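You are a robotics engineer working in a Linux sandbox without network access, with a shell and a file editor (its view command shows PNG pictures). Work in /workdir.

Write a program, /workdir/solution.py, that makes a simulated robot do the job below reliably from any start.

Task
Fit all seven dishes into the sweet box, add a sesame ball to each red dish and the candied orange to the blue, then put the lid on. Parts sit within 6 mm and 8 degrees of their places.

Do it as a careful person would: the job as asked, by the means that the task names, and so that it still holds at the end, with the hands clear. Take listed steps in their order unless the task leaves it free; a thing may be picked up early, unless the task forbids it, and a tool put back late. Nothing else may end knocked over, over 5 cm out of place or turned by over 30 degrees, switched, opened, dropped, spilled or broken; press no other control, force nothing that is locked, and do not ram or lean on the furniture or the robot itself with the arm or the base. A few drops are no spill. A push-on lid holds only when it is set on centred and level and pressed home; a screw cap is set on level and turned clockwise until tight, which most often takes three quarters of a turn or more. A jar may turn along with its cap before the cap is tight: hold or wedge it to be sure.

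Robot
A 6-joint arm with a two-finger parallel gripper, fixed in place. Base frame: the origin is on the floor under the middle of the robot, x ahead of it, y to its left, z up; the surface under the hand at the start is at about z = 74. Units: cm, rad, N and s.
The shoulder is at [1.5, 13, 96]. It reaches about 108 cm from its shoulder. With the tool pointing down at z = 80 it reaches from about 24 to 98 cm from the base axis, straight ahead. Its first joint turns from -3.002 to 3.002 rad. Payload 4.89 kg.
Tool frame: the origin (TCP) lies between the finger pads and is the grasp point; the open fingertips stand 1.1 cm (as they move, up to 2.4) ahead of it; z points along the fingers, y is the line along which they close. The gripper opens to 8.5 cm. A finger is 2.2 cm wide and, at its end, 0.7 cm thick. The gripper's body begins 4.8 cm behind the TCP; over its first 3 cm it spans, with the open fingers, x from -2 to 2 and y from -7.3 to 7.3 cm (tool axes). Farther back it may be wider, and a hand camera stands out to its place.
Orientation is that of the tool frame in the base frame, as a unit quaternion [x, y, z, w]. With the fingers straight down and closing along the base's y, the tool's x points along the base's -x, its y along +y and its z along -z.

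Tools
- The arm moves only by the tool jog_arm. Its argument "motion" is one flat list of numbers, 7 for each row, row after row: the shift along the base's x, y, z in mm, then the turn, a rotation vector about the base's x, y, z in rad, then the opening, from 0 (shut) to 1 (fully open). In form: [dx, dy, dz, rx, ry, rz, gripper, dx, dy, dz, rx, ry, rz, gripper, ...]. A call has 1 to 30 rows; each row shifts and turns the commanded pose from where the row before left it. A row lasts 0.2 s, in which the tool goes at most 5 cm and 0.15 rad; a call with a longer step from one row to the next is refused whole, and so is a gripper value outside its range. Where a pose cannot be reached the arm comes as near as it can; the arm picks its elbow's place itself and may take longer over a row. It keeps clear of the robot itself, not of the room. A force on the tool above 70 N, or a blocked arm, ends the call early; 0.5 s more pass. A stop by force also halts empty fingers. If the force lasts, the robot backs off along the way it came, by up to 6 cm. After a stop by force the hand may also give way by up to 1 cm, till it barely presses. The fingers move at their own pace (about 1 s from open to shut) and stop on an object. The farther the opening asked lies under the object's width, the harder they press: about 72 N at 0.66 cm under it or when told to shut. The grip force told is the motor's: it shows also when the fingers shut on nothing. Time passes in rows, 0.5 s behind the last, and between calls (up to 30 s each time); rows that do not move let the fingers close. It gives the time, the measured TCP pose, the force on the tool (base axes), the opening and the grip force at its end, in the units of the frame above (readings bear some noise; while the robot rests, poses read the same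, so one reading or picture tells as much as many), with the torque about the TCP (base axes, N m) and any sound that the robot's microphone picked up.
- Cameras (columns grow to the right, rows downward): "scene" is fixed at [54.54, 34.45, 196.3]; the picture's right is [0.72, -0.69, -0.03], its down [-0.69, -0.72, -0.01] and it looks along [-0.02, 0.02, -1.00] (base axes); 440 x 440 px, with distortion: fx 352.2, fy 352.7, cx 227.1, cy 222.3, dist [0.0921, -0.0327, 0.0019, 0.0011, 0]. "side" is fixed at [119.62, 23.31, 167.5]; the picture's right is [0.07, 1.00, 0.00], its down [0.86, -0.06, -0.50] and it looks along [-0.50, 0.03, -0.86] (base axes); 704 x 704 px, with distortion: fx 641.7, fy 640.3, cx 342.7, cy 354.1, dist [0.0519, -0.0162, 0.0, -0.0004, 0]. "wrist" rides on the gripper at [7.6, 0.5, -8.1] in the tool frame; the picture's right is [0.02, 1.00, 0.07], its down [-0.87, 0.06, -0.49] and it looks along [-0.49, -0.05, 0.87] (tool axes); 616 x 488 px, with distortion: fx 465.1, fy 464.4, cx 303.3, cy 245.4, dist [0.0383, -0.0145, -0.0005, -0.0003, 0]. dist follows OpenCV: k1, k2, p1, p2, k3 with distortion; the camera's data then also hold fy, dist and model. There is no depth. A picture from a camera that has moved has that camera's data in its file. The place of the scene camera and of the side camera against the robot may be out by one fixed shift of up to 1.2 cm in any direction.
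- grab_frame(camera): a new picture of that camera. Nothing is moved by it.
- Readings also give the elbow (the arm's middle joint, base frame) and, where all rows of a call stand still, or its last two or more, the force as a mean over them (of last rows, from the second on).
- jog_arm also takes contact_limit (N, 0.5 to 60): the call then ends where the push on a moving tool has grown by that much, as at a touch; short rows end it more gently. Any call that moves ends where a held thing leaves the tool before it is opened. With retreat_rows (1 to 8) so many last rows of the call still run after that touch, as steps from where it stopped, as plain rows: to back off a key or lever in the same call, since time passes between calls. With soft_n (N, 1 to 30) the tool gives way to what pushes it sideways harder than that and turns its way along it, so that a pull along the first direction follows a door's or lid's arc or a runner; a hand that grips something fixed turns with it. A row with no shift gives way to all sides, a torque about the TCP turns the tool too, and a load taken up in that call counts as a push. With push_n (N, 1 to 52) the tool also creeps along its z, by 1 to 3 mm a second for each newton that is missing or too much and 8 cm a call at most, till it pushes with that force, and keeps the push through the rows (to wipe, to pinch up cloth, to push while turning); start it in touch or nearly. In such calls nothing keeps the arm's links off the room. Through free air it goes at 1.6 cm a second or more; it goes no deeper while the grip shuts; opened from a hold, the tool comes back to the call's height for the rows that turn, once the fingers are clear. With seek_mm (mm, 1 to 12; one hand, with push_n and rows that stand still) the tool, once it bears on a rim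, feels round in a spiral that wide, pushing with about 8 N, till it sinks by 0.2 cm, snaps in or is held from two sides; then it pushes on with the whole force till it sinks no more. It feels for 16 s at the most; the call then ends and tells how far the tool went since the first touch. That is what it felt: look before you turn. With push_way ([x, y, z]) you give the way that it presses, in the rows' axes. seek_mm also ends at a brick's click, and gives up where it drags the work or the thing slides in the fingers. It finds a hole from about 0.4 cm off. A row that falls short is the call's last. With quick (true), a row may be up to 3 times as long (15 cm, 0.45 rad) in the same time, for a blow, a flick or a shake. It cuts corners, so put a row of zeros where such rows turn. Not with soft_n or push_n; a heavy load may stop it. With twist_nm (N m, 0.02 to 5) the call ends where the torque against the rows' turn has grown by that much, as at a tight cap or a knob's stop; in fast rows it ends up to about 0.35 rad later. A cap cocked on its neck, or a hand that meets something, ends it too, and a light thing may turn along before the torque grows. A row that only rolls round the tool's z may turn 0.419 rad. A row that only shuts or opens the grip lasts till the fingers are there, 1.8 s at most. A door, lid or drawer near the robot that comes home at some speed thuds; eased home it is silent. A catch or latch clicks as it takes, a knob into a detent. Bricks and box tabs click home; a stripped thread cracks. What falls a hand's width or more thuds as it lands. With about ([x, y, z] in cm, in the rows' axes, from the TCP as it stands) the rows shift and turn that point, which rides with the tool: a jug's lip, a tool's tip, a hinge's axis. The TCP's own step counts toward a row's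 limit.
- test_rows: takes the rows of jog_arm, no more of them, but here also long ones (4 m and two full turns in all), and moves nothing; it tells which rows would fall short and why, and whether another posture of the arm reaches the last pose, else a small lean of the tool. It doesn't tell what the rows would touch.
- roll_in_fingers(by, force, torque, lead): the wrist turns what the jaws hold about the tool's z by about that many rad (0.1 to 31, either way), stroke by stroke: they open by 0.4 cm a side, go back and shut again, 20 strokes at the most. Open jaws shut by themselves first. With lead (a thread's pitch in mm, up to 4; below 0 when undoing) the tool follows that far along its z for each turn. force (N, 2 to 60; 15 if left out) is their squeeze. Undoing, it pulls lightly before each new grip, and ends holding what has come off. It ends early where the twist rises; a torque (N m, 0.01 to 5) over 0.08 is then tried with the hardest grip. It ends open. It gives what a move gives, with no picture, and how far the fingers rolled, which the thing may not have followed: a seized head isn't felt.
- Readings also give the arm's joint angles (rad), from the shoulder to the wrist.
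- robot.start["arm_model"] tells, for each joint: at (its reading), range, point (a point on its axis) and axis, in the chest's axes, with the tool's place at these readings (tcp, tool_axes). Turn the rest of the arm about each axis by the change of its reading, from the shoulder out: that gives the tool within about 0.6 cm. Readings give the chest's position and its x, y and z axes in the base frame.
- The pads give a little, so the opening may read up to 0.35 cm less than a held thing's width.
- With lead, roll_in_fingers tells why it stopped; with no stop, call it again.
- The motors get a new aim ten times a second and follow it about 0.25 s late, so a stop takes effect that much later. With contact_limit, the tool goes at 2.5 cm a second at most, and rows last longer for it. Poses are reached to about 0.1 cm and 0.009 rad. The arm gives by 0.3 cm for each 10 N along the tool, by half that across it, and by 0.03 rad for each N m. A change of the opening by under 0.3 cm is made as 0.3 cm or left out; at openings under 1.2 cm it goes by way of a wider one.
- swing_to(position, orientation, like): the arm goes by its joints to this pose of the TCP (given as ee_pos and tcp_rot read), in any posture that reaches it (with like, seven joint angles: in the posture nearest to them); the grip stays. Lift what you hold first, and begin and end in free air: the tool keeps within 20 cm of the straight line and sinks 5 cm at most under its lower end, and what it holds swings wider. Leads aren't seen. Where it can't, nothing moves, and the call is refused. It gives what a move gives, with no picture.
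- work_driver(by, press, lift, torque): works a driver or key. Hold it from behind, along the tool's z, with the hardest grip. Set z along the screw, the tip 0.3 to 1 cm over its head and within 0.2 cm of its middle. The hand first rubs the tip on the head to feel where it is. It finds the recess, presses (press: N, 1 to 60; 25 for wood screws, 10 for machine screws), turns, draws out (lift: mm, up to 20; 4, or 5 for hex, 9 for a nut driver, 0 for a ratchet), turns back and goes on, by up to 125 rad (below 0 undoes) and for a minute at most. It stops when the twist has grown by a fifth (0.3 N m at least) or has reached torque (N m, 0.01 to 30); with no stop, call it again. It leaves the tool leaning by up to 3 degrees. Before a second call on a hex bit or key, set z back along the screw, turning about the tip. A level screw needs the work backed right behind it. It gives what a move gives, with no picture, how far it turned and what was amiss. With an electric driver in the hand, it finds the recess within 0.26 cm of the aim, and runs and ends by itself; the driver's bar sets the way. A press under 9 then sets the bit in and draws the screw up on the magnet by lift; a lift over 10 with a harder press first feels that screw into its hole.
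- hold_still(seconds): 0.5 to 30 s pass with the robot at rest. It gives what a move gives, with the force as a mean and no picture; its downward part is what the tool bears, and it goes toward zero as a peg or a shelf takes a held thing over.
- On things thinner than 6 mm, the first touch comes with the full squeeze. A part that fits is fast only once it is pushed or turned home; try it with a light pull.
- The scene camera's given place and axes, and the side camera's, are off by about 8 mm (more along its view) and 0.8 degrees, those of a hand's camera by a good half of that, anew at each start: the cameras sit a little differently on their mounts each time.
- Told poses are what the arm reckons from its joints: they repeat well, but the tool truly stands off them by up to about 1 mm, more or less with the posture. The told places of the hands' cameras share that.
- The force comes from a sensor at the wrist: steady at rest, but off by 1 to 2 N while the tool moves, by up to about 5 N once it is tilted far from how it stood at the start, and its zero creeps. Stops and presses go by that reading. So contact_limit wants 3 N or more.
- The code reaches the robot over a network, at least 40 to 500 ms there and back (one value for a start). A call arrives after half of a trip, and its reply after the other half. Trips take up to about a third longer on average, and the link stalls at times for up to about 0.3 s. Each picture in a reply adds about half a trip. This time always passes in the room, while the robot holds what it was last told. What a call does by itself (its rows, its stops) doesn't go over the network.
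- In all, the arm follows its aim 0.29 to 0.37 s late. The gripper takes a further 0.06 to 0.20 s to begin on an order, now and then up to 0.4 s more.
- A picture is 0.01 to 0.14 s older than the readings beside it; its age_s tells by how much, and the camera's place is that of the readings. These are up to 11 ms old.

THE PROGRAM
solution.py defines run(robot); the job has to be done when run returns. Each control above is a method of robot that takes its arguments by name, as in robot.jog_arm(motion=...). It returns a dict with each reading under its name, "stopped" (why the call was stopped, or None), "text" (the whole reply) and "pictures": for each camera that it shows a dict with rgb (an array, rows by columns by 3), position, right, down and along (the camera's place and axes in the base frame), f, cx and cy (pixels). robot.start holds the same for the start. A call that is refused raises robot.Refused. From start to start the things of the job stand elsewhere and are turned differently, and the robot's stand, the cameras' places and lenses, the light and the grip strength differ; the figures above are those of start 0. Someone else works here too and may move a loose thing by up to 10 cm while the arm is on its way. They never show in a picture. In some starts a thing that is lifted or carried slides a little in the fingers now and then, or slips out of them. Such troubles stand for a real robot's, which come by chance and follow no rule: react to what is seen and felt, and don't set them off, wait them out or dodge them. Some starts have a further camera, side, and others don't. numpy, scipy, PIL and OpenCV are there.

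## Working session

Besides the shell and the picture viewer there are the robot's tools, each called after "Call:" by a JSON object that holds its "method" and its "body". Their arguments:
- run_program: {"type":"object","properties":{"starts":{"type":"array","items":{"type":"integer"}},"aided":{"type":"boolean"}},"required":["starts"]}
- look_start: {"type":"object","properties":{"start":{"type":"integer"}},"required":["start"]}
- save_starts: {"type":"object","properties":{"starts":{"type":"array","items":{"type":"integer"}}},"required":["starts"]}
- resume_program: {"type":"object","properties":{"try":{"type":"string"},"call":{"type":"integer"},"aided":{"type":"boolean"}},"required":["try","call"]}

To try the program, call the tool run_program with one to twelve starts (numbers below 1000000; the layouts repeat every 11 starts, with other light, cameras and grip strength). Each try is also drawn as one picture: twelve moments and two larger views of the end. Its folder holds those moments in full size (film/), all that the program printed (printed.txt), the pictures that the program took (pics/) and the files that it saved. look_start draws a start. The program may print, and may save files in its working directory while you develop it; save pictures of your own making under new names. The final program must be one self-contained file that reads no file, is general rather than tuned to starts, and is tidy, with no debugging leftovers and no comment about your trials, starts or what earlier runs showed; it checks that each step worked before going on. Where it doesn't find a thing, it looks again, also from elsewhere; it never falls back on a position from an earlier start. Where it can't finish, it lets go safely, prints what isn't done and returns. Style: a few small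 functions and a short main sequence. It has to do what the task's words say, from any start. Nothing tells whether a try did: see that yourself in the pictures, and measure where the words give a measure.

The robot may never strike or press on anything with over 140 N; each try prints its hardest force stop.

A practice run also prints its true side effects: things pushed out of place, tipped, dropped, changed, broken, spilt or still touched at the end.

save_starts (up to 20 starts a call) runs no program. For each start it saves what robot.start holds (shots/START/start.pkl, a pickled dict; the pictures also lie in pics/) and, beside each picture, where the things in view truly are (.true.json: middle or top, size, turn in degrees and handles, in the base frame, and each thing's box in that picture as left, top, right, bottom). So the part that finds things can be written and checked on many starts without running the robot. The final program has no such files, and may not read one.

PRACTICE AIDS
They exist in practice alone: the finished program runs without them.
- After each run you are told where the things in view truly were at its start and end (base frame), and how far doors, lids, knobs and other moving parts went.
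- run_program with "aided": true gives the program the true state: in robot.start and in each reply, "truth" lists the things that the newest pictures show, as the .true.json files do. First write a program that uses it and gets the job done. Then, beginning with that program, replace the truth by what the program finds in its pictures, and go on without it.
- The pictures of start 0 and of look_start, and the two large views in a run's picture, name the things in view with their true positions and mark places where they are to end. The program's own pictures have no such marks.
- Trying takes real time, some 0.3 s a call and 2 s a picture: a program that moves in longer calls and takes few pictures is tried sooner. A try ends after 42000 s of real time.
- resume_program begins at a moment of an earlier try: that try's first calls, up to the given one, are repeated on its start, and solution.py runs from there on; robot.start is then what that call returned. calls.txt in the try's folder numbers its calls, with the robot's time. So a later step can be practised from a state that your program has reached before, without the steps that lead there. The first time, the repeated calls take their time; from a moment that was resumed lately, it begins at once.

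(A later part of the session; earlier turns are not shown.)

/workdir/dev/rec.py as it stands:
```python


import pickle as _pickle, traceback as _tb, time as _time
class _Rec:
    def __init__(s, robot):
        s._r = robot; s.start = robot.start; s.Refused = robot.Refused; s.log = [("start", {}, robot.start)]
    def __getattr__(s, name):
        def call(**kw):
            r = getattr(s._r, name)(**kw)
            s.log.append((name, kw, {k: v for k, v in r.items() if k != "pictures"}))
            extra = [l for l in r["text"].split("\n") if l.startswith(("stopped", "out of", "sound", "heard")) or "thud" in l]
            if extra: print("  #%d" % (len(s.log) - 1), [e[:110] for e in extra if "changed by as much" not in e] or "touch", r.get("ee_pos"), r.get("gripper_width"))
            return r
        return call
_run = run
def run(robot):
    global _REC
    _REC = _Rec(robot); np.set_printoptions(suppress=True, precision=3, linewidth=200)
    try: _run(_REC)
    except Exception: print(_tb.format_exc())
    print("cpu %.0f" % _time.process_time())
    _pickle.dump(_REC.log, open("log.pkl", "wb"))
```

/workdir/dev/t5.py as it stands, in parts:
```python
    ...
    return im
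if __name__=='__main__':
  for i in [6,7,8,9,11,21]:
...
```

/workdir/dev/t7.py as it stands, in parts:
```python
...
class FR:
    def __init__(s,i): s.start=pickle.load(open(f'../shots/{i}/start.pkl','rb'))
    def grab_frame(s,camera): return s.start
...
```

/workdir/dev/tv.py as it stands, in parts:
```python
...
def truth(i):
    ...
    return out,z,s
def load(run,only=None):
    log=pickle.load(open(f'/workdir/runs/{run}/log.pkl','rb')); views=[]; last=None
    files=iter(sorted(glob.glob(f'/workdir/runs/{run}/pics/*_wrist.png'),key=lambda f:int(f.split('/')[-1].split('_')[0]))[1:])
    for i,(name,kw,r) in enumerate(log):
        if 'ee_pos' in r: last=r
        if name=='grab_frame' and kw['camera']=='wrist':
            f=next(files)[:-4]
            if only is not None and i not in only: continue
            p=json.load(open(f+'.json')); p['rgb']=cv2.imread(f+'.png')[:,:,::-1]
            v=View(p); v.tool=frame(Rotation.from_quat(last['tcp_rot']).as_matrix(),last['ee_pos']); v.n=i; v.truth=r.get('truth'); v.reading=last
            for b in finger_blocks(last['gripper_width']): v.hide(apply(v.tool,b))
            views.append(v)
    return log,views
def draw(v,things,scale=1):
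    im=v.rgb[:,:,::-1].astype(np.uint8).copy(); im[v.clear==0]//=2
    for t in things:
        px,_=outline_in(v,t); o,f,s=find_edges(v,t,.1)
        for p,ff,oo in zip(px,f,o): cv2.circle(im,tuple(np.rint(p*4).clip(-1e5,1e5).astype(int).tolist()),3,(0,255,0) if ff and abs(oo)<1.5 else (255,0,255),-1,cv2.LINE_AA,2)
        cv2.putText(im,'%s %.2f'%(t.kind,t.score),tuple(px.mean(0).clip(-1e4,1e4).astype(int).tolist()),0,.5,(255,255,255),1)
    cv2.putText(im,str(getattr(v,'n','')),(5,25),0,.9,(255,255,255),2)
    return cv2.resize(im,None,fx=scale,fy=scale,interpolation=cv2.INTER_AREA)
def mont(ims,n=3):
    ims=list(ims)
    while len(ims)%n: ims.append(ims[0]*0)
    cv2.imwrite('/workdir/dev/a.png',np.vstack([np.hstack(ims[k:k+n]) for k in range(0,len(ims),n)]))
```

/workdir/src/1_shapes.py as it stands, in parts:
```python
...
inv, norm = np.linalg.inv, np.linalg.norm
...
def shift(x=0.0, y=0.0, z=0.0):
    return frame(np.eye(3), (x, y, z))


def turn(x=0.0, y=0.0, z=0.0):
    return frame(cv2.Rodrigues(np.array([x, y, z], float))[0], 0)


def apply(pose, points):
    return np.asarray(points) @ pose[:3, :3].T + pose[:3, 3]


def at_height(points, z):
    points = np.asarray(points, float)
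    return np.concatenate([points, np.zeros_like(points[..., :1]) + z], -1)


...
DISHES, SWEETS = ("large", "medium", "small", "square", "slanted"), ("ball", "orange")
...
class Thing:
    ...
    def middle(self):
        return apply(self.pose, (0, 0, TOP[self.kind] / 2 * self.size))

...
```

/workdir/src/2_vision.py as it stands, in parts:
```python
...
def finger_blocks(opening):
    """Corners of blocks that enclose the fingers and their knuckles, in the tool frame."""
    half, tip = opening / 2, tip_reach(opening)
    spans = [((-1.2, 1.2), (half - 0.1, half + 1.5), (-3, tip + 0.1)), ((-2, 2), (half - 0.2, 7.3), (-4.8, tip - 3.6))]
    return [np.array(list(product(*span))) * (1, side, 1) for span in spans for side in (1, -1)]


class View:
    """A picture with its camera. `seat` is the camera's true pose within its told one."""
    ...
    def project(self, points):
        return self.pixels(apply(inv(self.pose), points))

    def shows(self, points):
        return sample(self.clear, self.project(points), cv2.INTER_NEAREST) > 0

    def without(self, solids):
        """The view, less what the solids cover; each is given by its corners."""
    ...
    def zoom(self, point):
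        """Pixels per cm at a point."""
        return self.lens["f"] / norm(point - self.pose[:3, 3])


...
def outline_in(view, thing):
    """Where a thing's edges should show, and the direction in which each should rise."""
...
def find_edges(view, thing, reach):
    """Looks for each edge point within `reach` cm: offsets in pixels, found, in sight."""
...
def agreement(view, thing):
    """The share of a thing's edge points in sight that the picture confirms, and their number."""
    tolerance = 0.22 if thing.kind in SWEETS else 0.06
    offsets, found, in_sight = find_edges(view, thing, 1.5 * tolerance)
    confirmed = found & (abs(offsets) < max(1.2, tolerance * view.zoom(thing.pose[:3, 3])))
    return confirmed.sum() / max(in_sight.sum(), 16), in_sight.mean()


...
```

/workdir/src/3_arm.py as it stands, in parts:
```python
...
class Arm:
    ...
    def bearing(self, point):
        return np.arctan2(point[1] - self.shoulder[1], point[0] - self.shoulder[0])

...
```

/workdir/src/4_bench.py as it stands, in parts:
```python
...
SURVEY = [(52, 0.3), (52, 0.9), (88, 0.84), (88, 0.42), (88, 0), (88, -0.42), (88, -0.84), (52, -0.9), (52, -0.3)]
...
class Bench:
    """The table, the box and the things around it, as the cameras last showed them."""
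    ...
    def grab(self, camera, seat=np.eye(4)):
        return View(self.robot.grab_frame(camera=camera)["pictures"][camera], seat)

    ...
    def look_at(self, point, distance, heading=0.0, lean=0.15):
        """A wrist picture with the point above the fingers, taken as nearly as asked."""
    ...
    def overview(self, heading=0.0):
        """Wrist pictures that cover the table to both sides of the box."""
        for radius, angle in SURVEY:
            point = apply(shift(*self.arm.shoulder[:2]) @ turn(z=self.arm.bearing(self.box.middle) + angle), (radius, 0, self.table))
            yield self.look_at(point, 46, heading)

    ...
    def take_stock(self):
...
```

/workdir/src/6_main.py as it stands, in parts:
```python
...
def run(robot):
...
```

Call:
{"method": "run_program", "body": {"starts": [100]}}

```text
start 100: the program ran to its end; ended at 1579 s after 719 calls; force stops 0; side effects: none; picture: runs/011_start100/film.png
truly, at the start (base frame, cm): large dish middle [79.5, 36.1, 76.4], turned 163.0 degrees; large dish middle [93.6, 9.3, 76.4], turned -152.0 degrees; medium dish middle [38.2, 13.7, 76.4], turned -45.0 degrees; small dish middle [60.9, 15.8, 76.4], turned 157.0 degrees; small dish middle [23.4, 32.6, 76.4], turned 132.0 degrees; square dish middle [68.8, 7.0, 76.4], turned -80.0 degrees; slanted dish middle [57.2, -2.5, 76.4], turned -63.0 degrees; sesame ball middle [17.0, 72.4, 76.6], turned -77.0 degrees; sesame ball middle [36.6, 42.9, 76.6], turned 48.0 degrees; candied orange middle [26.1, 63.2, 75.8], turned -166.0 degrees; box lid middle [47.5, 69.2, 78.4], turned -111.0 degrees; sweet box middle [50.9, 33.3, 75.9], turned -55.0 degrees
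truly, at the end (base frame, cm): large dish middle [54.7, 36.0, 77.1], turned 125.0 degrees; large dish middle [48.1, 37.4, 77.1], turned -144.0 degrees; medium dish middle [49.2, 23.6, 77.1], turned 170.0 degrees; small dish middle [52.2, 31.3, 77.1], turned 35.0 degrees; small dish middle [42.4, 32.9, 77.1], turned -54.0 degrees; square dish middle [47.1, 30.6, 77.1], turned -101.0 degrees; slanted dish middle [56.8, 29.0, 77.1], turned 35.0 degrees; sesame ball middle [47.5, 37.9, 77.7], turned 169.0 degrees; sesame ball middle [56.0, 36.5, 77.7], turned 28.0 degrees; candied orange middle [26.7, 64.8, 75.8], turned -167.0 degrees; box lid middle [47.5, 69.2, 78.4], turned -111.0 degrees; sweet box middle [50.9, 33.3, 75.9], turned -55.0 degrees
thing left the tool; the commanded pose is now the measured one'] [25.89, 63.1, 77.99] 3.64
      pinch 3.55 3.64 2.8
    grip 3.64 3.4 3.75
    in hand 1.00/0.62 [ 0.147 -0.047 -0.439] [-0. -0.  0.] drift [ 0.045 -0.024  0.023] -0.0006  0.95/3.53
    in hand 1.00/0.62 [ 0.027  0.006 -0.098] [-0. -0.  0.] drift [ 0.066 -0.016  0.047] -0.0003  0.93/2.53
  #561 touch [47.15, 30.53, 79.09] 3.64
  #565 touch [26.09, 63.38, 77.96] 3.68
candied orange: something is in its way
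#582 candied orange at [26.186 63.558 74.839] tilt 0.00 to [47.006 30.648 75.944]
    hover 0.90 [0.084 0.136 0.005]
      pinch 3.90 3.93 0.0
      pinch 3.81 3.83 0.1
      pinch 3.73 3.72 0.0
      pinch 3.65 3.68 2.4
      pinch 3.61 3.68 3.3
    grip 3.68 3.4 3.75
    in hand 0.93/0.62 [ 0.45  -0.061 -0.551] [ 0. -0.  0.] drift [0.033 0.026 0.024] -0.0002  0.92/3.65
    in hand 1.00/0.62 [ 0.182 -0.006 -0.417] [ 0. -0. -0.] drift [0.079 0.057 0.003] -0.0002  0.90/2.96
  #609 touch [47.49, 31.06, 80.87] 3.68
  #612 touch [26.47, 64.18, 77.84] 3.68
candied orange: something is in its way
#629 candied orange at [26.353 64.082 74.839] tilt 0.00 to [47.016 30.642 75.944]
    hover 0.92 [0.128 0.147 0.006]
      pinch 3.90 3.93 0.1
      pinch 3.81 3.83 0.1
      pinch 3.73 3.72 0.1
      pinch 3.65 3.68 1.5
      pinch 3.60 3.68 3.0
    grip 3.68 2.7 3.75
    in hand 0.97/0.62 [ 0.429 -0.024 -0.502] [ 0. -0.  0.] drift [0.021 0.06  0.05 ] 0.0005  0.95/3.64
    in hand 1.00/0.62 [ 0.147 -0.019 -0.28 ] [-0. -0. -0.] drift [0.039 0.046 0.054] -0.0002  0.88/3.00
  #656 touch [47.53, 30.99, 80.83] 3.68
  #659 touch [26.54, 64.66, 77.84] 3.68
candied orange: something is in its way
#676 candied orange at [26.461 64.553 74.839] tilt 0.00 to [47.031 30.645 75.944]
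    hover 0.96 [0.093 0.146 0.005]
      pinch 3.90 3.87 0.1
      pinch 3.81 3.8 0.0
      pinch 3.73 3.72 0.6
      pinch 3.66 3.72 0.2
  #693 ['stopped in row 1: the held thing left the tool; the commanded pose is now the measured one'] [26.54, 64.69, 77.88] 3.68
      pinch 3.58 3.68 2.9
    grip 3.68 2.8 3.75
    in hand 1.00/0.62 [ 0.465 -0.015 -0.578] [-0. -0.  0.] drift [ 0.053 -0.012  0.027] -0.0007  0.96/3.57
    in hand 0.93/0.62 [ 0.    -0.025 -0.034] [-0. -0. -0.] drift [ 0.059 -0.018  0.033] -0.0008  0.91/2.58
  #705 touch [47.35, 30.25, 80.77] 3.68
  #709 touch [26.68, 64.95, 77.83] 3.68
candied orange: something is in its way
Stopped, as the candied orange cannot be put in its place. Not done: candied orange, lid.
cpu 478
```

```bash
cd /workdir/runs/011_start100; head -122 printed.txt | cut -c1-170
```

```text
table 74.84 size 1.004 ['slanted', 'square', 'small', 'large', 'large', 'lid', 'ball', 'orange', 'small', 'ball']
#69 first red dish at [93.283  9.954 74.839] tilt 0.00 to [47.648 37.798 75.612]
    hover 1.00 [ 0.036  0.014 -0.001]
    grip 0.36 35.8 0.31
    in hand 0.98/0.41 [0.098 0.013 0.066] [ 0.004 -0.037  0.002] drift [ 0.066 -0.038  0.006] 0.0005  1.00/0.31
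    in hand 0.97/0.41 [0.01  0.016 0.025] [ 0.003 -0.003  0.001] drift [ 0.034  0.018 -0.001] 0.0004  1.00/0.23
  #87 touch [46.83, 34.39, 79.91] 0.36
    down 0.09 [0.5, 0.9, 0.4]
    placed [-0.072 -0.053 -0.031] 0.005 0.007 box [50.813 33.371] 9
#104 second red dish at [79.66  36.76  74.839] tilt 0.00 to [55.261 36.535 75.612]
    hover 1.00 [-0.011  0.048  0.005]
    grip 0.36 35.6 0.31
    in hand 1.00/0.20 [-0.073  0.008  0.027] [ 0.007  0.007 -0.007] drift [-0.02  -0.017  0.035] 0.0005  1.00/0.81
    in hand 1.00/0.19 [-0.049  0.016  0.005] [ 0.003  0.016 -0.   ] drift [ 0.018 -0.007  0.002] 0.0000  0.86/0.17
  #121 touch [54.84, 32.83, 79.85] 0.36
    down 0.11 [0.4, 0.1, 0.8]
    placed [-0.024  0.07  -0.097] -0.003 0.007 box [50.806 33.368] 8
#138 inner small dish at [60.973 16.063 74.839] tilt 0.00 to [52.387 31.143 75.612]
    hover 1.00 [-0.001  0.01   0.001]
    grip 0.36 35.4 0.31
    in hand 0.94/0.37 [-0.017 -0.     0.064] [ 0.004 -0.003 -0.002] drift [ 0.02  -0.011  0.054] 0.0009  0.99/1.55
    in hand 1.00/0.37 [-0.016  0.004  0.026] [ 0.004 -0.005 -0.002] drift [ 0.006 -0.034  0.036] -0.0001  0.89/0.72
  #156 touch [50.61, 31.07, 79.82] 0.36
    down 0.01 [-0.6, -0.3, 0.5]
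    placed [-0.064  0.05  -0.095] -0.003 0.013 box [50.806 33.36 ] 7
#174 blue dish at [68.78   7.065 74.839] tilt 0.00 to [47.008 30.66  75.612]
    hover 0.00 [-0. -0.  0.]
blue dish: it is no longer where it was
#191 blue dish at [72.861 -0.475 74.839] tilt 0.00 to [47.017 30.674 75.612]
    hover 1.00 [-0.003  0.058  0.002]
    grip 0.36 36.1 0.31
    in hand 1.00/0.39 [-0.06  -0.004 -0.052] [ 0.007  0.011 -0.009] drift [-0.017  0.027  0.008] -0.0005  0.85/0.74
    in hand 1.00/0.39 [-0.005  0.035 -0.025] [ 0.005 -0.006  0.001] drift [0.006 0.075 0.004] -0.0013  0.84/0.36
  #208 touch [46.6, 27.6, 79.57] 0.36
    down -0.08 [0.6, -0.2, 0.5]
    placed [-0.072  0.075 -0.099] -0.006 0.003 box [50.797 33.379] 6
#225 slanted dish at [57.208 -2.469 74.839] tilt 0.00 to [56.744 29.032 75.612]
    hover 1.00 [0.035 0.008 0.001]
    grip 0.36 35.2 0.31
    in hand 1.00/0.42 [-0.016  0.024  0.111] [ 0.012  0.    -0.001] drift [-0.015  0.062  0.061] 0.0016  0.90/0.87
    in hand 1.00/0.42 [ 0.019  0.03  -0.022] [ 0.006 -0.003  0.   ] drift [-0.007  0.104  0.06 ] 0.0039  0.80/1.03
  #243 touch [57.87, 27.22, 79.78] 0.36
    down -0.02 [0.8, -0.1, 0.2]
    placed [-0.028 -0.065 -0.164] -0.002 0.006 box [50.797 33.392] 5
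#260 outer small dish at [23.545 32.805 74.839] tilt 0.00 to [42.076 32.906 75.612]
    hover 0.87 [-0.016 -0.015  0.   ]
    grip 0.36 35.3 0.31
    in hand 1.00/0.37 [0.062 0.011 0.007] [ 0.001  0.027 -0.001] drift [ 0.086 -0.031  0.013] 0.0007  0.97/1.26
    in hand 0.94/0.37 [-0.012 -0.009  0.009] [-0.001 -0.006 -0.001] drift [ 0.127 -0.058  0.007] 0.0005  0.93/0.45
  #278 touch [40.99, 31.67, 79.77] 0.36
    down 0.03 [1.1, -0.6, 0.3]
    placed [ 0.062 -0.028 -0.069] 0.003 0.014 box [50.803 33.37 ] 4
#353 medium dish at [37.925 13.443 74.839] tilt 0.00 to [49.261 24.181 75.612]
    hover 1.00 [-0.013  0.039  0.001]
    grip 0.36 35.4 0.31
    in hand 1.00/0.35 [-0.148  0.004  0.069] [ 0.001  0.008 -0.002] drift [0.016 0.046 0.033] -0.0010  0.97/3.15
    in hand 1.00/0.35 [-0.03  -0.002  0.003] [ 0.     0.001 -0.   ] drift [0.055 0.009 0.029] -0.0014  0.88/1.45
  #371 touch [46.75, 23.27, 79.68] 0.36
    down -0.13 [1.0, 0.3, 1.2]
    placed [ 0.072  0.165 -0.084] -0.002 0.010 box [50.81  33.345] 3
#388 first sesame ball at [16.882 72.461 74.839] tilt 0.00 to [47.433 38.09  75.944]
    hover 0.81 [-0.005  0.027 -0.002]
      pinch 4.05 4.08 0.1
      pinch 3.96 4.0 0.0
      pinch 3.88 3.87 0.0
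      pinch 3.80 3.83 0.5
      pinch 3.72 3.8 1.7
      pinch 3.67 3.8 2.7
    grip 3.8 2.8 3.90
    in hand 0.82/0.71 [ 0.024  0.01  -0.189] [ 0. -0.  0.] drift [ 0.057 -0.053  0.023] 0.0003  0.88/2.58
    in hand 0.91/0.71 [-0.058  0.003  0.045] [ 0. -0.  0.] drift [ 0.098 -0.045  0.035] 0.0002  0.78/1.87
    placed [-0.086 -0.113 -0.   ] -0.387 0.000 box [50.81 33.33] 2
#435 second sesame ball at [36.59  42.901 74.839] tilt 0.00 to [55.555 36.706 75.944]
    hover 0.92 [0.003 0.022 0.002]
      pinch 4.05 4.08 0.0
      pinch 3.96 4.0 0.1
      pinch 3.88 3.87 0.1
      pinch 3.80 3.83 1.1
      pinch 3.74 3.8 1.7
      pinch 3.69 3.8 3.3
    grip 3.8 3.0 3.90
    in hand 0.86/0.75 [-0.414  0.044  0.686] [-0.  0. -0.] drift [ 0.012 -0.009  0.057] 0.0003  1.00/3.94
    in hand 0.87/0.79 [-0.361 -0.027 -0.057] [0.  0.2 0. ] drift [-0.006 -0.017  0.072] 0.0003  1.00/3.64
    placed [ 0.219 -0.379 -0.   ] -0.387 0.000 box [50.83  33.317] 1
candied orange: there is no way to take hold of it
candied orange: there is no way to take hold of it
candied orange: there is no way to take hold of it
candied orange: there is no way to take hold of it
#529 candied orange at [25.999 63.237 74.839] tilt 0.00 to [46.989 30.651 75.944]
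    hover 0.96 [0.053 0.059 0.013]
      pinch 3.90 3.93 0.1
      pinch 3.81 3.8 0.1
      pinch 3.73 3.72 0.0
      pinch 3.65 3.68 2.2
      pinch 3.61 3.68 1.1
  #549 ['stopped in row 1: the held thing left the tool; the commanded pose is now the measured one'] [25.89, 63.1, 77.99] 3.64
      pinch 3.55 3.64 2.8
    grip 3.64 3.4 3.75
    in hand 1.00/0.62 [ 0.147 -0.047 -0.439] [-0. -0.  0.] drift [ 0.045 -0.024  0.023] -0.0006  0.95/3.53
    in hand 1.00/0.62 [ 0.027  0.006 -0.098] [-0. -0.  0.] drift [ 0.066 -0.016  0.047] -0.0003  0.93/2.53
  #561 touch [47.15, 30.53, 79.09] 3.64
  #565 touch [26.09, 63.38, 77.96] 3.68
candied orange: something is in its way
#582 candied orange at [26.186 63.558 74.839] tilt 0.00 to [47.006 30.648 75.944]
    hover 0.90 [0.084 0.136 0.005]
      pinch 3.90 3.93 0.0
      pinch 3.81 3.83 0.1
      pinch 3.73 3.72 0.0
      pinch 3.65 3.68 2.4
      pinch 3.61 3.68 3.3
    grip 3.68 3.4 3.75
    in hand 0.93/0.62 [ 0.45  -0.061 -0.551] [ 0. -0.  0.] drift [0.033 0.026 0.024] -0.0002  0.92/3.65
    in hand 1.00/0.62 [ 0.182 -0.006 -0.417] [ 0. -0. -0.] drift [0.079 0.057 0.003] -0.0002  0.90/2.96
  #609 touch [47.49, 31.06, 80.87] 3.68
  #612 touch [26.47, 64.18, 77.84] 3.68
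candied orange: something is in its way
#629 candied orange at [26.353 64.082 74.839] tilt 0.00 to [47.016 30.642 75.944]
    hover 0.92 [0.128 0.147 0.006]
      pinch 3.90 3.93 0.1
      pinch 3.81 3.83 0.1
      pinch 3.73 3.72 0.1
      pinch 3.65 3.68 1.5
```

View /workdir/runs/011_start100/film.png

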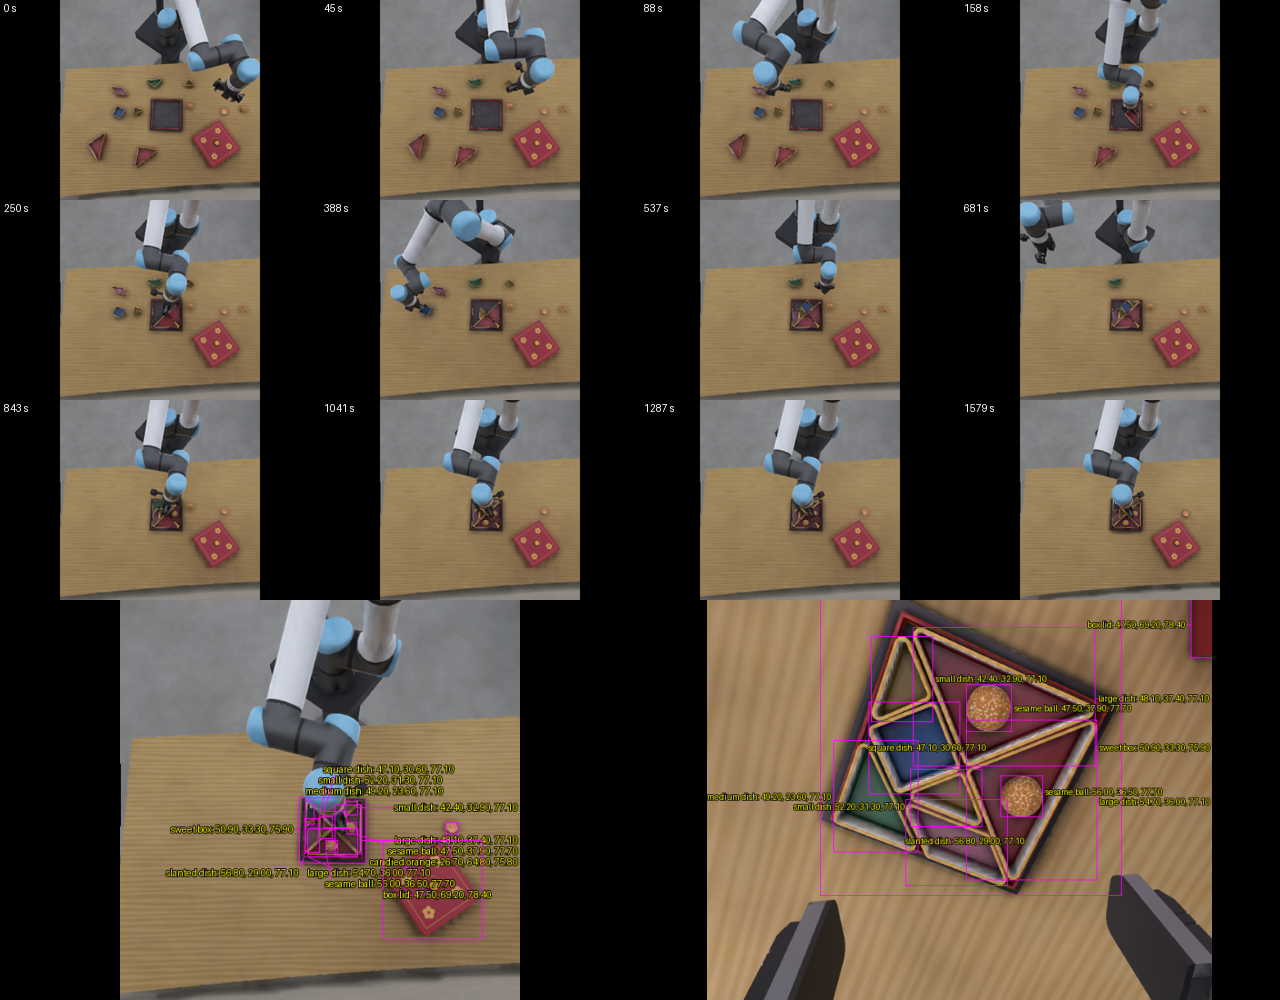

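```bash
cd /workdir/dev; cat > t8.py <<'E'
from tv import *
log,V=load('011_start100',only=set(range(394,466))|set(range(582,612)))
V=[v for v in V if v.reading['gripper_width']<6]
print([v.n for v in V]); mont([draw(v,[],.65) for v in V[:9]])
E
python3 t8.py
```

```text
Traceback (most recent call last):
  File "/workdir/dev/t8.py", line 2, in <module>
    log,V=load('011_start100',only=set(range(394,466))|set(range(582,612)))
          ~~~~^^^^^^^^^^^^^^^^^^^^^^^^^^^^^^^^^^^^^^^^^^^^^^^^^^^^^^^^^^^^^
  File "/workdir/dev/tv.py", line 26, in load
    for b in finger_blocks(last['gripper_width']): v.hide(apply(v.tool,b))
                                                   ^^^^^^
AttributeError: 'View' object has no attribute 'hide'
```

View /workdir/dev/a.png

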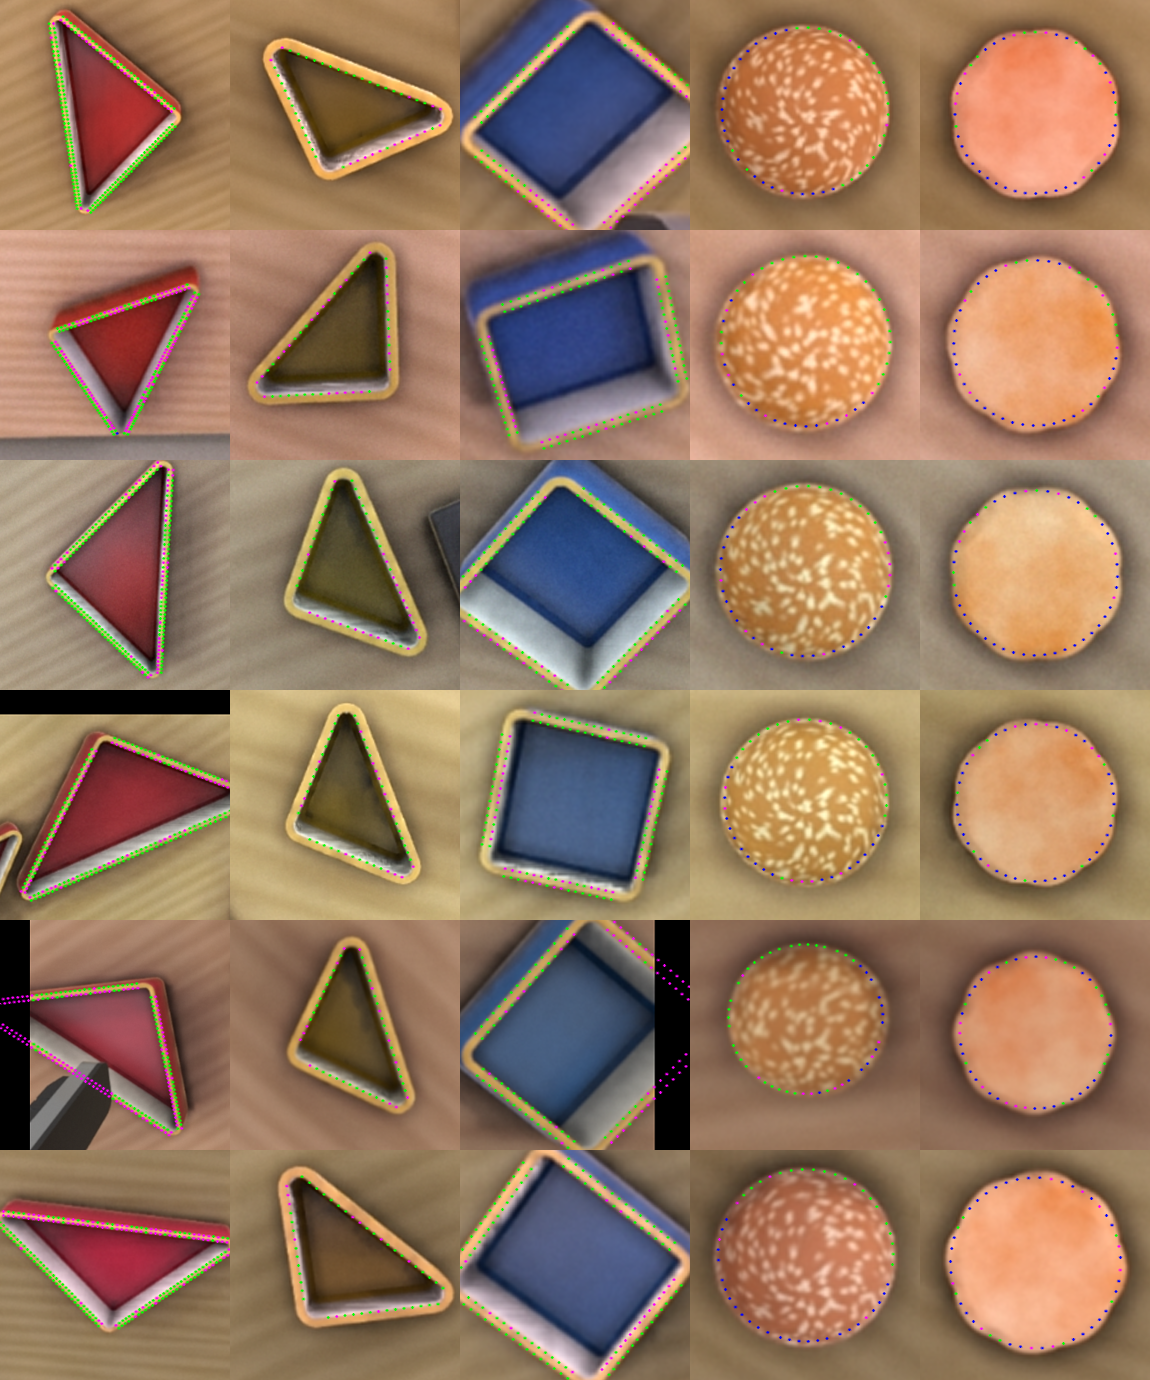

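```bash
cd /workdir/dev; python3 - <<'E'
s=open('tv.py').read()
s=s.replace("            for b in finger_blocks(last['gripper_width']): v.hide(apply(v.tool,b))\n","            v=v.without(apply(v.tool,finger_blocks(last['gripper_width'])))\n")
s=s.replace("def load(run,only=None):","def load(run,only=None,seat=np.eye(4)):").replace("v=View(p);","v=View(p,seat);")
s+='''
class Done(BaseException): pass
class Replay:
    """Feeds a logged run back to the program (valid while the program makes the same calls)."""
    class Refused(Exception): pass
    def __init__(s,run,stop=10**9):
        s.full=pickle.load(open(f'/workdir/runs/{run}/log.pkl','rb')); s.start=s.full[0][2]; s.log=s.full[:1]; s.stop=stop
        s.files={c:iter(sorted(glob.glob(f'/workdir/runs/{run}/pics/*_{c}.png'),key=lambda f:int(f.split('/')[-1].split('_')[0]))[1:]) for c in ('wrist','scene')}
    def __getattr__(s,name):
        def call(**kw):
            if len(s.log)>=min(s.stop,len(s.full)): raise Done
            n,k,r=s.full[len(s.log)]
            if n!=name: print('diverged at',len(s.log),n,name); raise Done
            s.log.append((n,k,r))
            if n=='grab_frame':
                f=next(s.files[k['camera']])[:-4]; p=json.load(open(f+'.json')); p['rgb']=cv2.imread(f+'.png')[:,:,::-1]; r=dict(r,pictures={k['camera']:p})
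            return r
        return call
def stock(run):
    global _REC
    _REC=Replay(run); b=Bench(_REC); b.take_stock(); return b
def state(run): return pickle.load(open(f'/workdir/runs/{run}/state.pkl','rb'))
def crop(v,t,R=7,N=260):
    c=v.project(t.middle); r=R*v.zoom(t.middle); k=N/2/r
    M=np.array([[k,0,N/2-k*c[0]],[0,k,N/2-k*c[1]]]); im=cv2.warpAffine(v.rgb[:,:,::-1].astype(np.uint8),M,(N,N),flags=cv2.INTER_CUBIC)
    px,ac=outline_in(v,t); o,f,s=find_edges(v,t,.3 if t.kind in SWEETS else .1)
    for p,ff,oo,a in zip(px,f,o,ac):
        q=p*k+M[:,2]; cv2.circle(im,tuple(np.rint(q*4).clip(-1e5,1e5).astype(int).tolist()),3,(0,255,0) if ff and abs(oo)<1.2 else (255,0,0) if ff else (255,0,255),-1,cv2.LINE_AA,2)
    cv2.putText(im,str(getattr(v,'n','')),(3,14),0,.5,(255,255,255),1)
    return im
'''
open('tv.py','w').write(s)
s=open('rec.py').read()
s=s.replace('_run = run\n','''_run = run
_init = Bench.__init__
def _keep(self, robot):
    global _B
    _B = self; _init(self, robot)
Bench.__init__ = _keep
''')
s+='''    _pickle.dump(dict(seat=_B.seat, box=_B.box.pose, size=_B.size), open("state.pkl", "wb"))\n'''
open('rec.py','w').write(s)
E
cat > t8.py <<'E'
from tv import *
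b=stock('011_start100'); print(b.table,b.size); pickle.dump(dict(seat=b.seat,box=b.box.pose,size=b.size),open('../runs/011_start100/state.pkl','wb'))
log,V=load('011_start100',only=set(range(388,466))|set(range(582,612)),seat=b.seat)
V=[v for v in V if v.reading['gripper_width']<6]
print([v.n for v in V]); mont([draw(v,[],.65) for v in V[:9]])
E
python3 t8.py
```

```text
74.83919466010933 1.0040874782875628
[390, 414, 417, 437, 460, 463, 584, 604, 607]
```

View /workdir/dev/a.png

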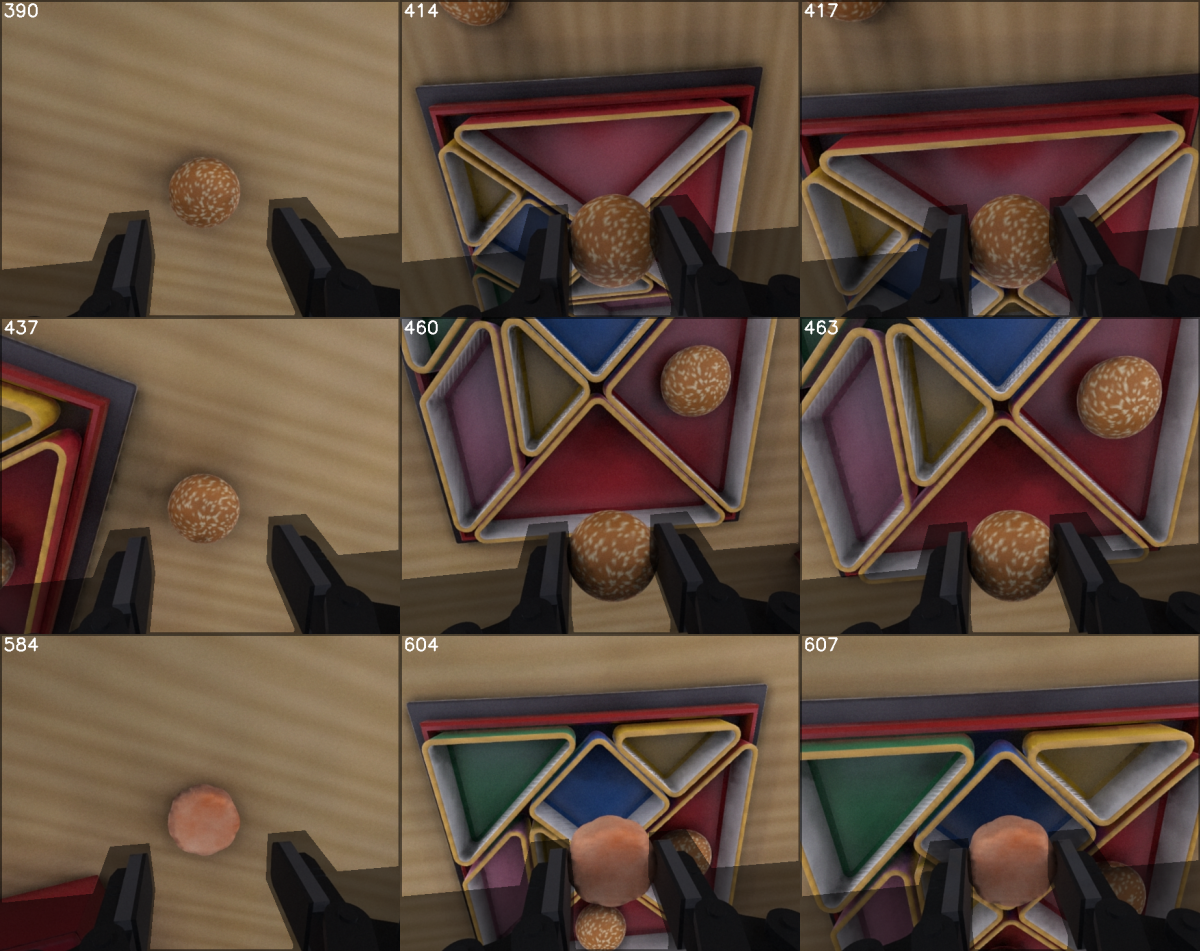

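```bash
cd /workdir; sed -n '88,126p' runs/011_start100/calls.txt | cut -c1-60 | awk '{printf "%s | ", $0} END {print ""}'; cd dev; cat > t9.py <<'E'
from tv import *
import tv,cProfile,pstats,io,contextlib
tv._REC=Replay('011_start100',175)
def go():
    try:
        with contextlib.redirect_stdout(io.StringIO()): run(tv._REC)
    except Done: pass
cProfile.run('go()','p.out'); print(time.process_time())
s=io.StringIO(); pstats.Stats('p.out',stream=s).sort_stats('cumtime').print_stats(22); print('\n'.join(l[:9]+l[27:37]+l.split('/')[-1][-30:] for l in s.getvalue().split('\n')[8:]))
E
python3 t9.py
```

```text
88 174.5 s hold_still | 89 176.1 s jog_arm | 90 178.1 s jog_arm | 91 179.7 s jog_arm | 92 184.5 s jog_arm | 93 186.0 s hold_still | 94 186.4 s grab_frame | 95 192.0 s jog_arm | 96 193.3 s hold_still | 97 193.7 s grab_frame | 98 197.3 s jog_arm | 99 198.7 s hold_still | 100 199.0 s grab_frame | 101 204.0 s jog_arm | 102 205.3 s hold_still | 103 205.6 s grab_frame | 104 210.7 s jog_arm | 105 212.0 s hold_still | 106 212.4 s grab_frame | 107 213.7 s jog_arm | 108 216.1 s jog_arm | 109 217.9 s jog_arm | 110 219.5 s hold_still | 111 224.3 s jog_arm | 112 225.7 s hold_still | 113 226.2 s grab_frame | 114 227.8 s jog_arm | 115 230.2 s jog_arm | 116 231.7 s jog_arm | 117 233.1 s hold_still | 118 233.5 s grab_frame | 119 234.9 s jog_arm | 120 236.5 s jog_arm | 121 238.7 s jog_arm | 122 240.0 s hold_still | 123 241.5 s jog_arm | 124 243.5 s jog_arm | 125 245.1 s jog_arm | 126 249.8 s jog_arm | 
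12.75287981
        1   12.809 built-in method builtins.exec}
        1   12.809    12.809 <string>:1(<module>)
        1   12.809 t9.py:4(go)
        1   12.809 6_main.py:37(run)
       98    7.823 2_vision.py:109(candidates)
        1    7.530 4_bench.py:120(take_stock)
      188    5.361 2_vision.py:89(match)
        1    5.261 6_main.py:21(fill)
       18    4.609 4_bench.py:129(notice)
        1    4.104 4_bench.py:102(find_box)
        4    3.304 6_main.py:6(bring)
      131    3.039 2_vision.py:160(align)
        2    2.791 4_bench.py:95(search)
      123    2.463 2_vision.py:202(refine)
      129    2.454 2_vision.py:187(correction)
      107    2.211 2_vision.py:212(confirm)
        4    2.205 4_bench.py:158(find)
        4    2.205 4_bench.py:141(examine)
        3    1.955 4_bench.py:181(inspect)
     8247    1.908 2_vision.py:123(outline_in)
       87    1.374 4_bench.py:191(<genexpr>)
       98    1.358 2_vision.py:67(top_view)
```

```bash
cd /workdir/dev; cat > t10.py <<'E'
from tv import *
import tv
class FR:
    def __init__(s,i): s.start=pickle.load(open(f'../shots/{i}/start.pkl','rb'))
    def grab_frame(s,camera): return s.start
def fake(i):
    T,z,s=truth(i); b=Bench(FR(i)); bx=[t for t in T if t.kind=='box']
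    b.box=bx[0] if bx else Thing('box',shift(66.5,33.5,z),s)
    def travel(p,h): b.arm.aim=p
    def picture():
        v=b.grab('wrist'); v.told=b.arm.aim@b.bracket
        return v.without(apply(b.arm.aim,finger_blocks(8.5)))
    b.arm.travel=travel; b.picture=picture
    return b,T
if __name__=='__main__':
  for S in (SURVEY,[(42,0),(45,.7),(68,.95),(68,.5),(90,.7),(90,.25),(90,-.25),(90,-.7),(68,-.5),(68,-.95),(45,-.7)]):
    tv.SURVEY=S; miss=[]; ims=[]; A=[]
    for i in range(40):
        b,T=fake(i); V=[b.look_at(b.box.middle,44)]+list(b.overview())
        for t in T:
            a=b.arm.bearing(t.middle)-b.arm.bearing(b.box.middle); r=norm(t.middle[:2]-(6,0)); A.append((r,a))
            m=max(agreement(v,t)[1] for v in V)
            if m<(.9 if t.kind!='lid' else .5): miss.append('%d:%s(%.0f,%.2f)%.2f'%(i,t.kind,r,a,m))
        if i in (0,1,2):
            g=np.stack(np.meshgrid(np.arange(-90,90,.5),np.arange(0,125,.5))[::-1],-1); P=apply(shift(6,0)@turn(z=b.arm.bearing(b.box.middle)),at_height(g,b.table+3))
            ims.append(np.repeat(np.clip(sum(v.shows(P)*60 for v in V),0,255).astype(np.uint8)[...,None],3,2))
    for im in ims:
        for r,a in A: cv2.circle(im,(int(180+2*r*np.sin(a)),int(2*r*np.cos(a))),2,(0,0,255),-1)
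    print(miss); globals().setdefault('I',[]).extend(ims)
  mont(I)
E
python3 t10.py
```

```text
['0:large(77,-0.55)0.71', '0:large(95,-0.30)0.86', '0:orange(63,0.55)0.83', '1:medium(35,-0.24)0.36', '3:medium(102,-0.25)0.84', '5:slanted(68,-0.51)0.66', '6:square(70,-0.61)0.71', '11:large(77,-0.55)0.81', '12:medium(35,-0.24)0.86', '12:orange(66,0.62)0.81', '15:large(73,-0.70)0.66', '16:slanted(68,-0.51)0.71', '17:large(96,-0.29)0.84', '17:square(70,-0.61)0.59', '23:medium(35,-0.24)0.40', '25:medium(102,-0.25)0.60', '26:large(73,-0.70)0.70', '27:slanted(68,-0.51)0.49', '28:large(96,-0.29)0.89', '28:small(68,0.63)0.73', '28:square(70,-0.61)0.62', '33:large(77,-0.55)0.69', '34:medium(35,-0.24)0.49', '37:large(73,-0.70)0.69', '39:small(68,0.63)0.61', '39:square(70,-0.61)0.50']
['0:square(53,0.44)0.84', '7:large(103,-0.07)0.69', '25:large(100,-0.49)0.75', '29:large(105,-0.35)0.64']
```

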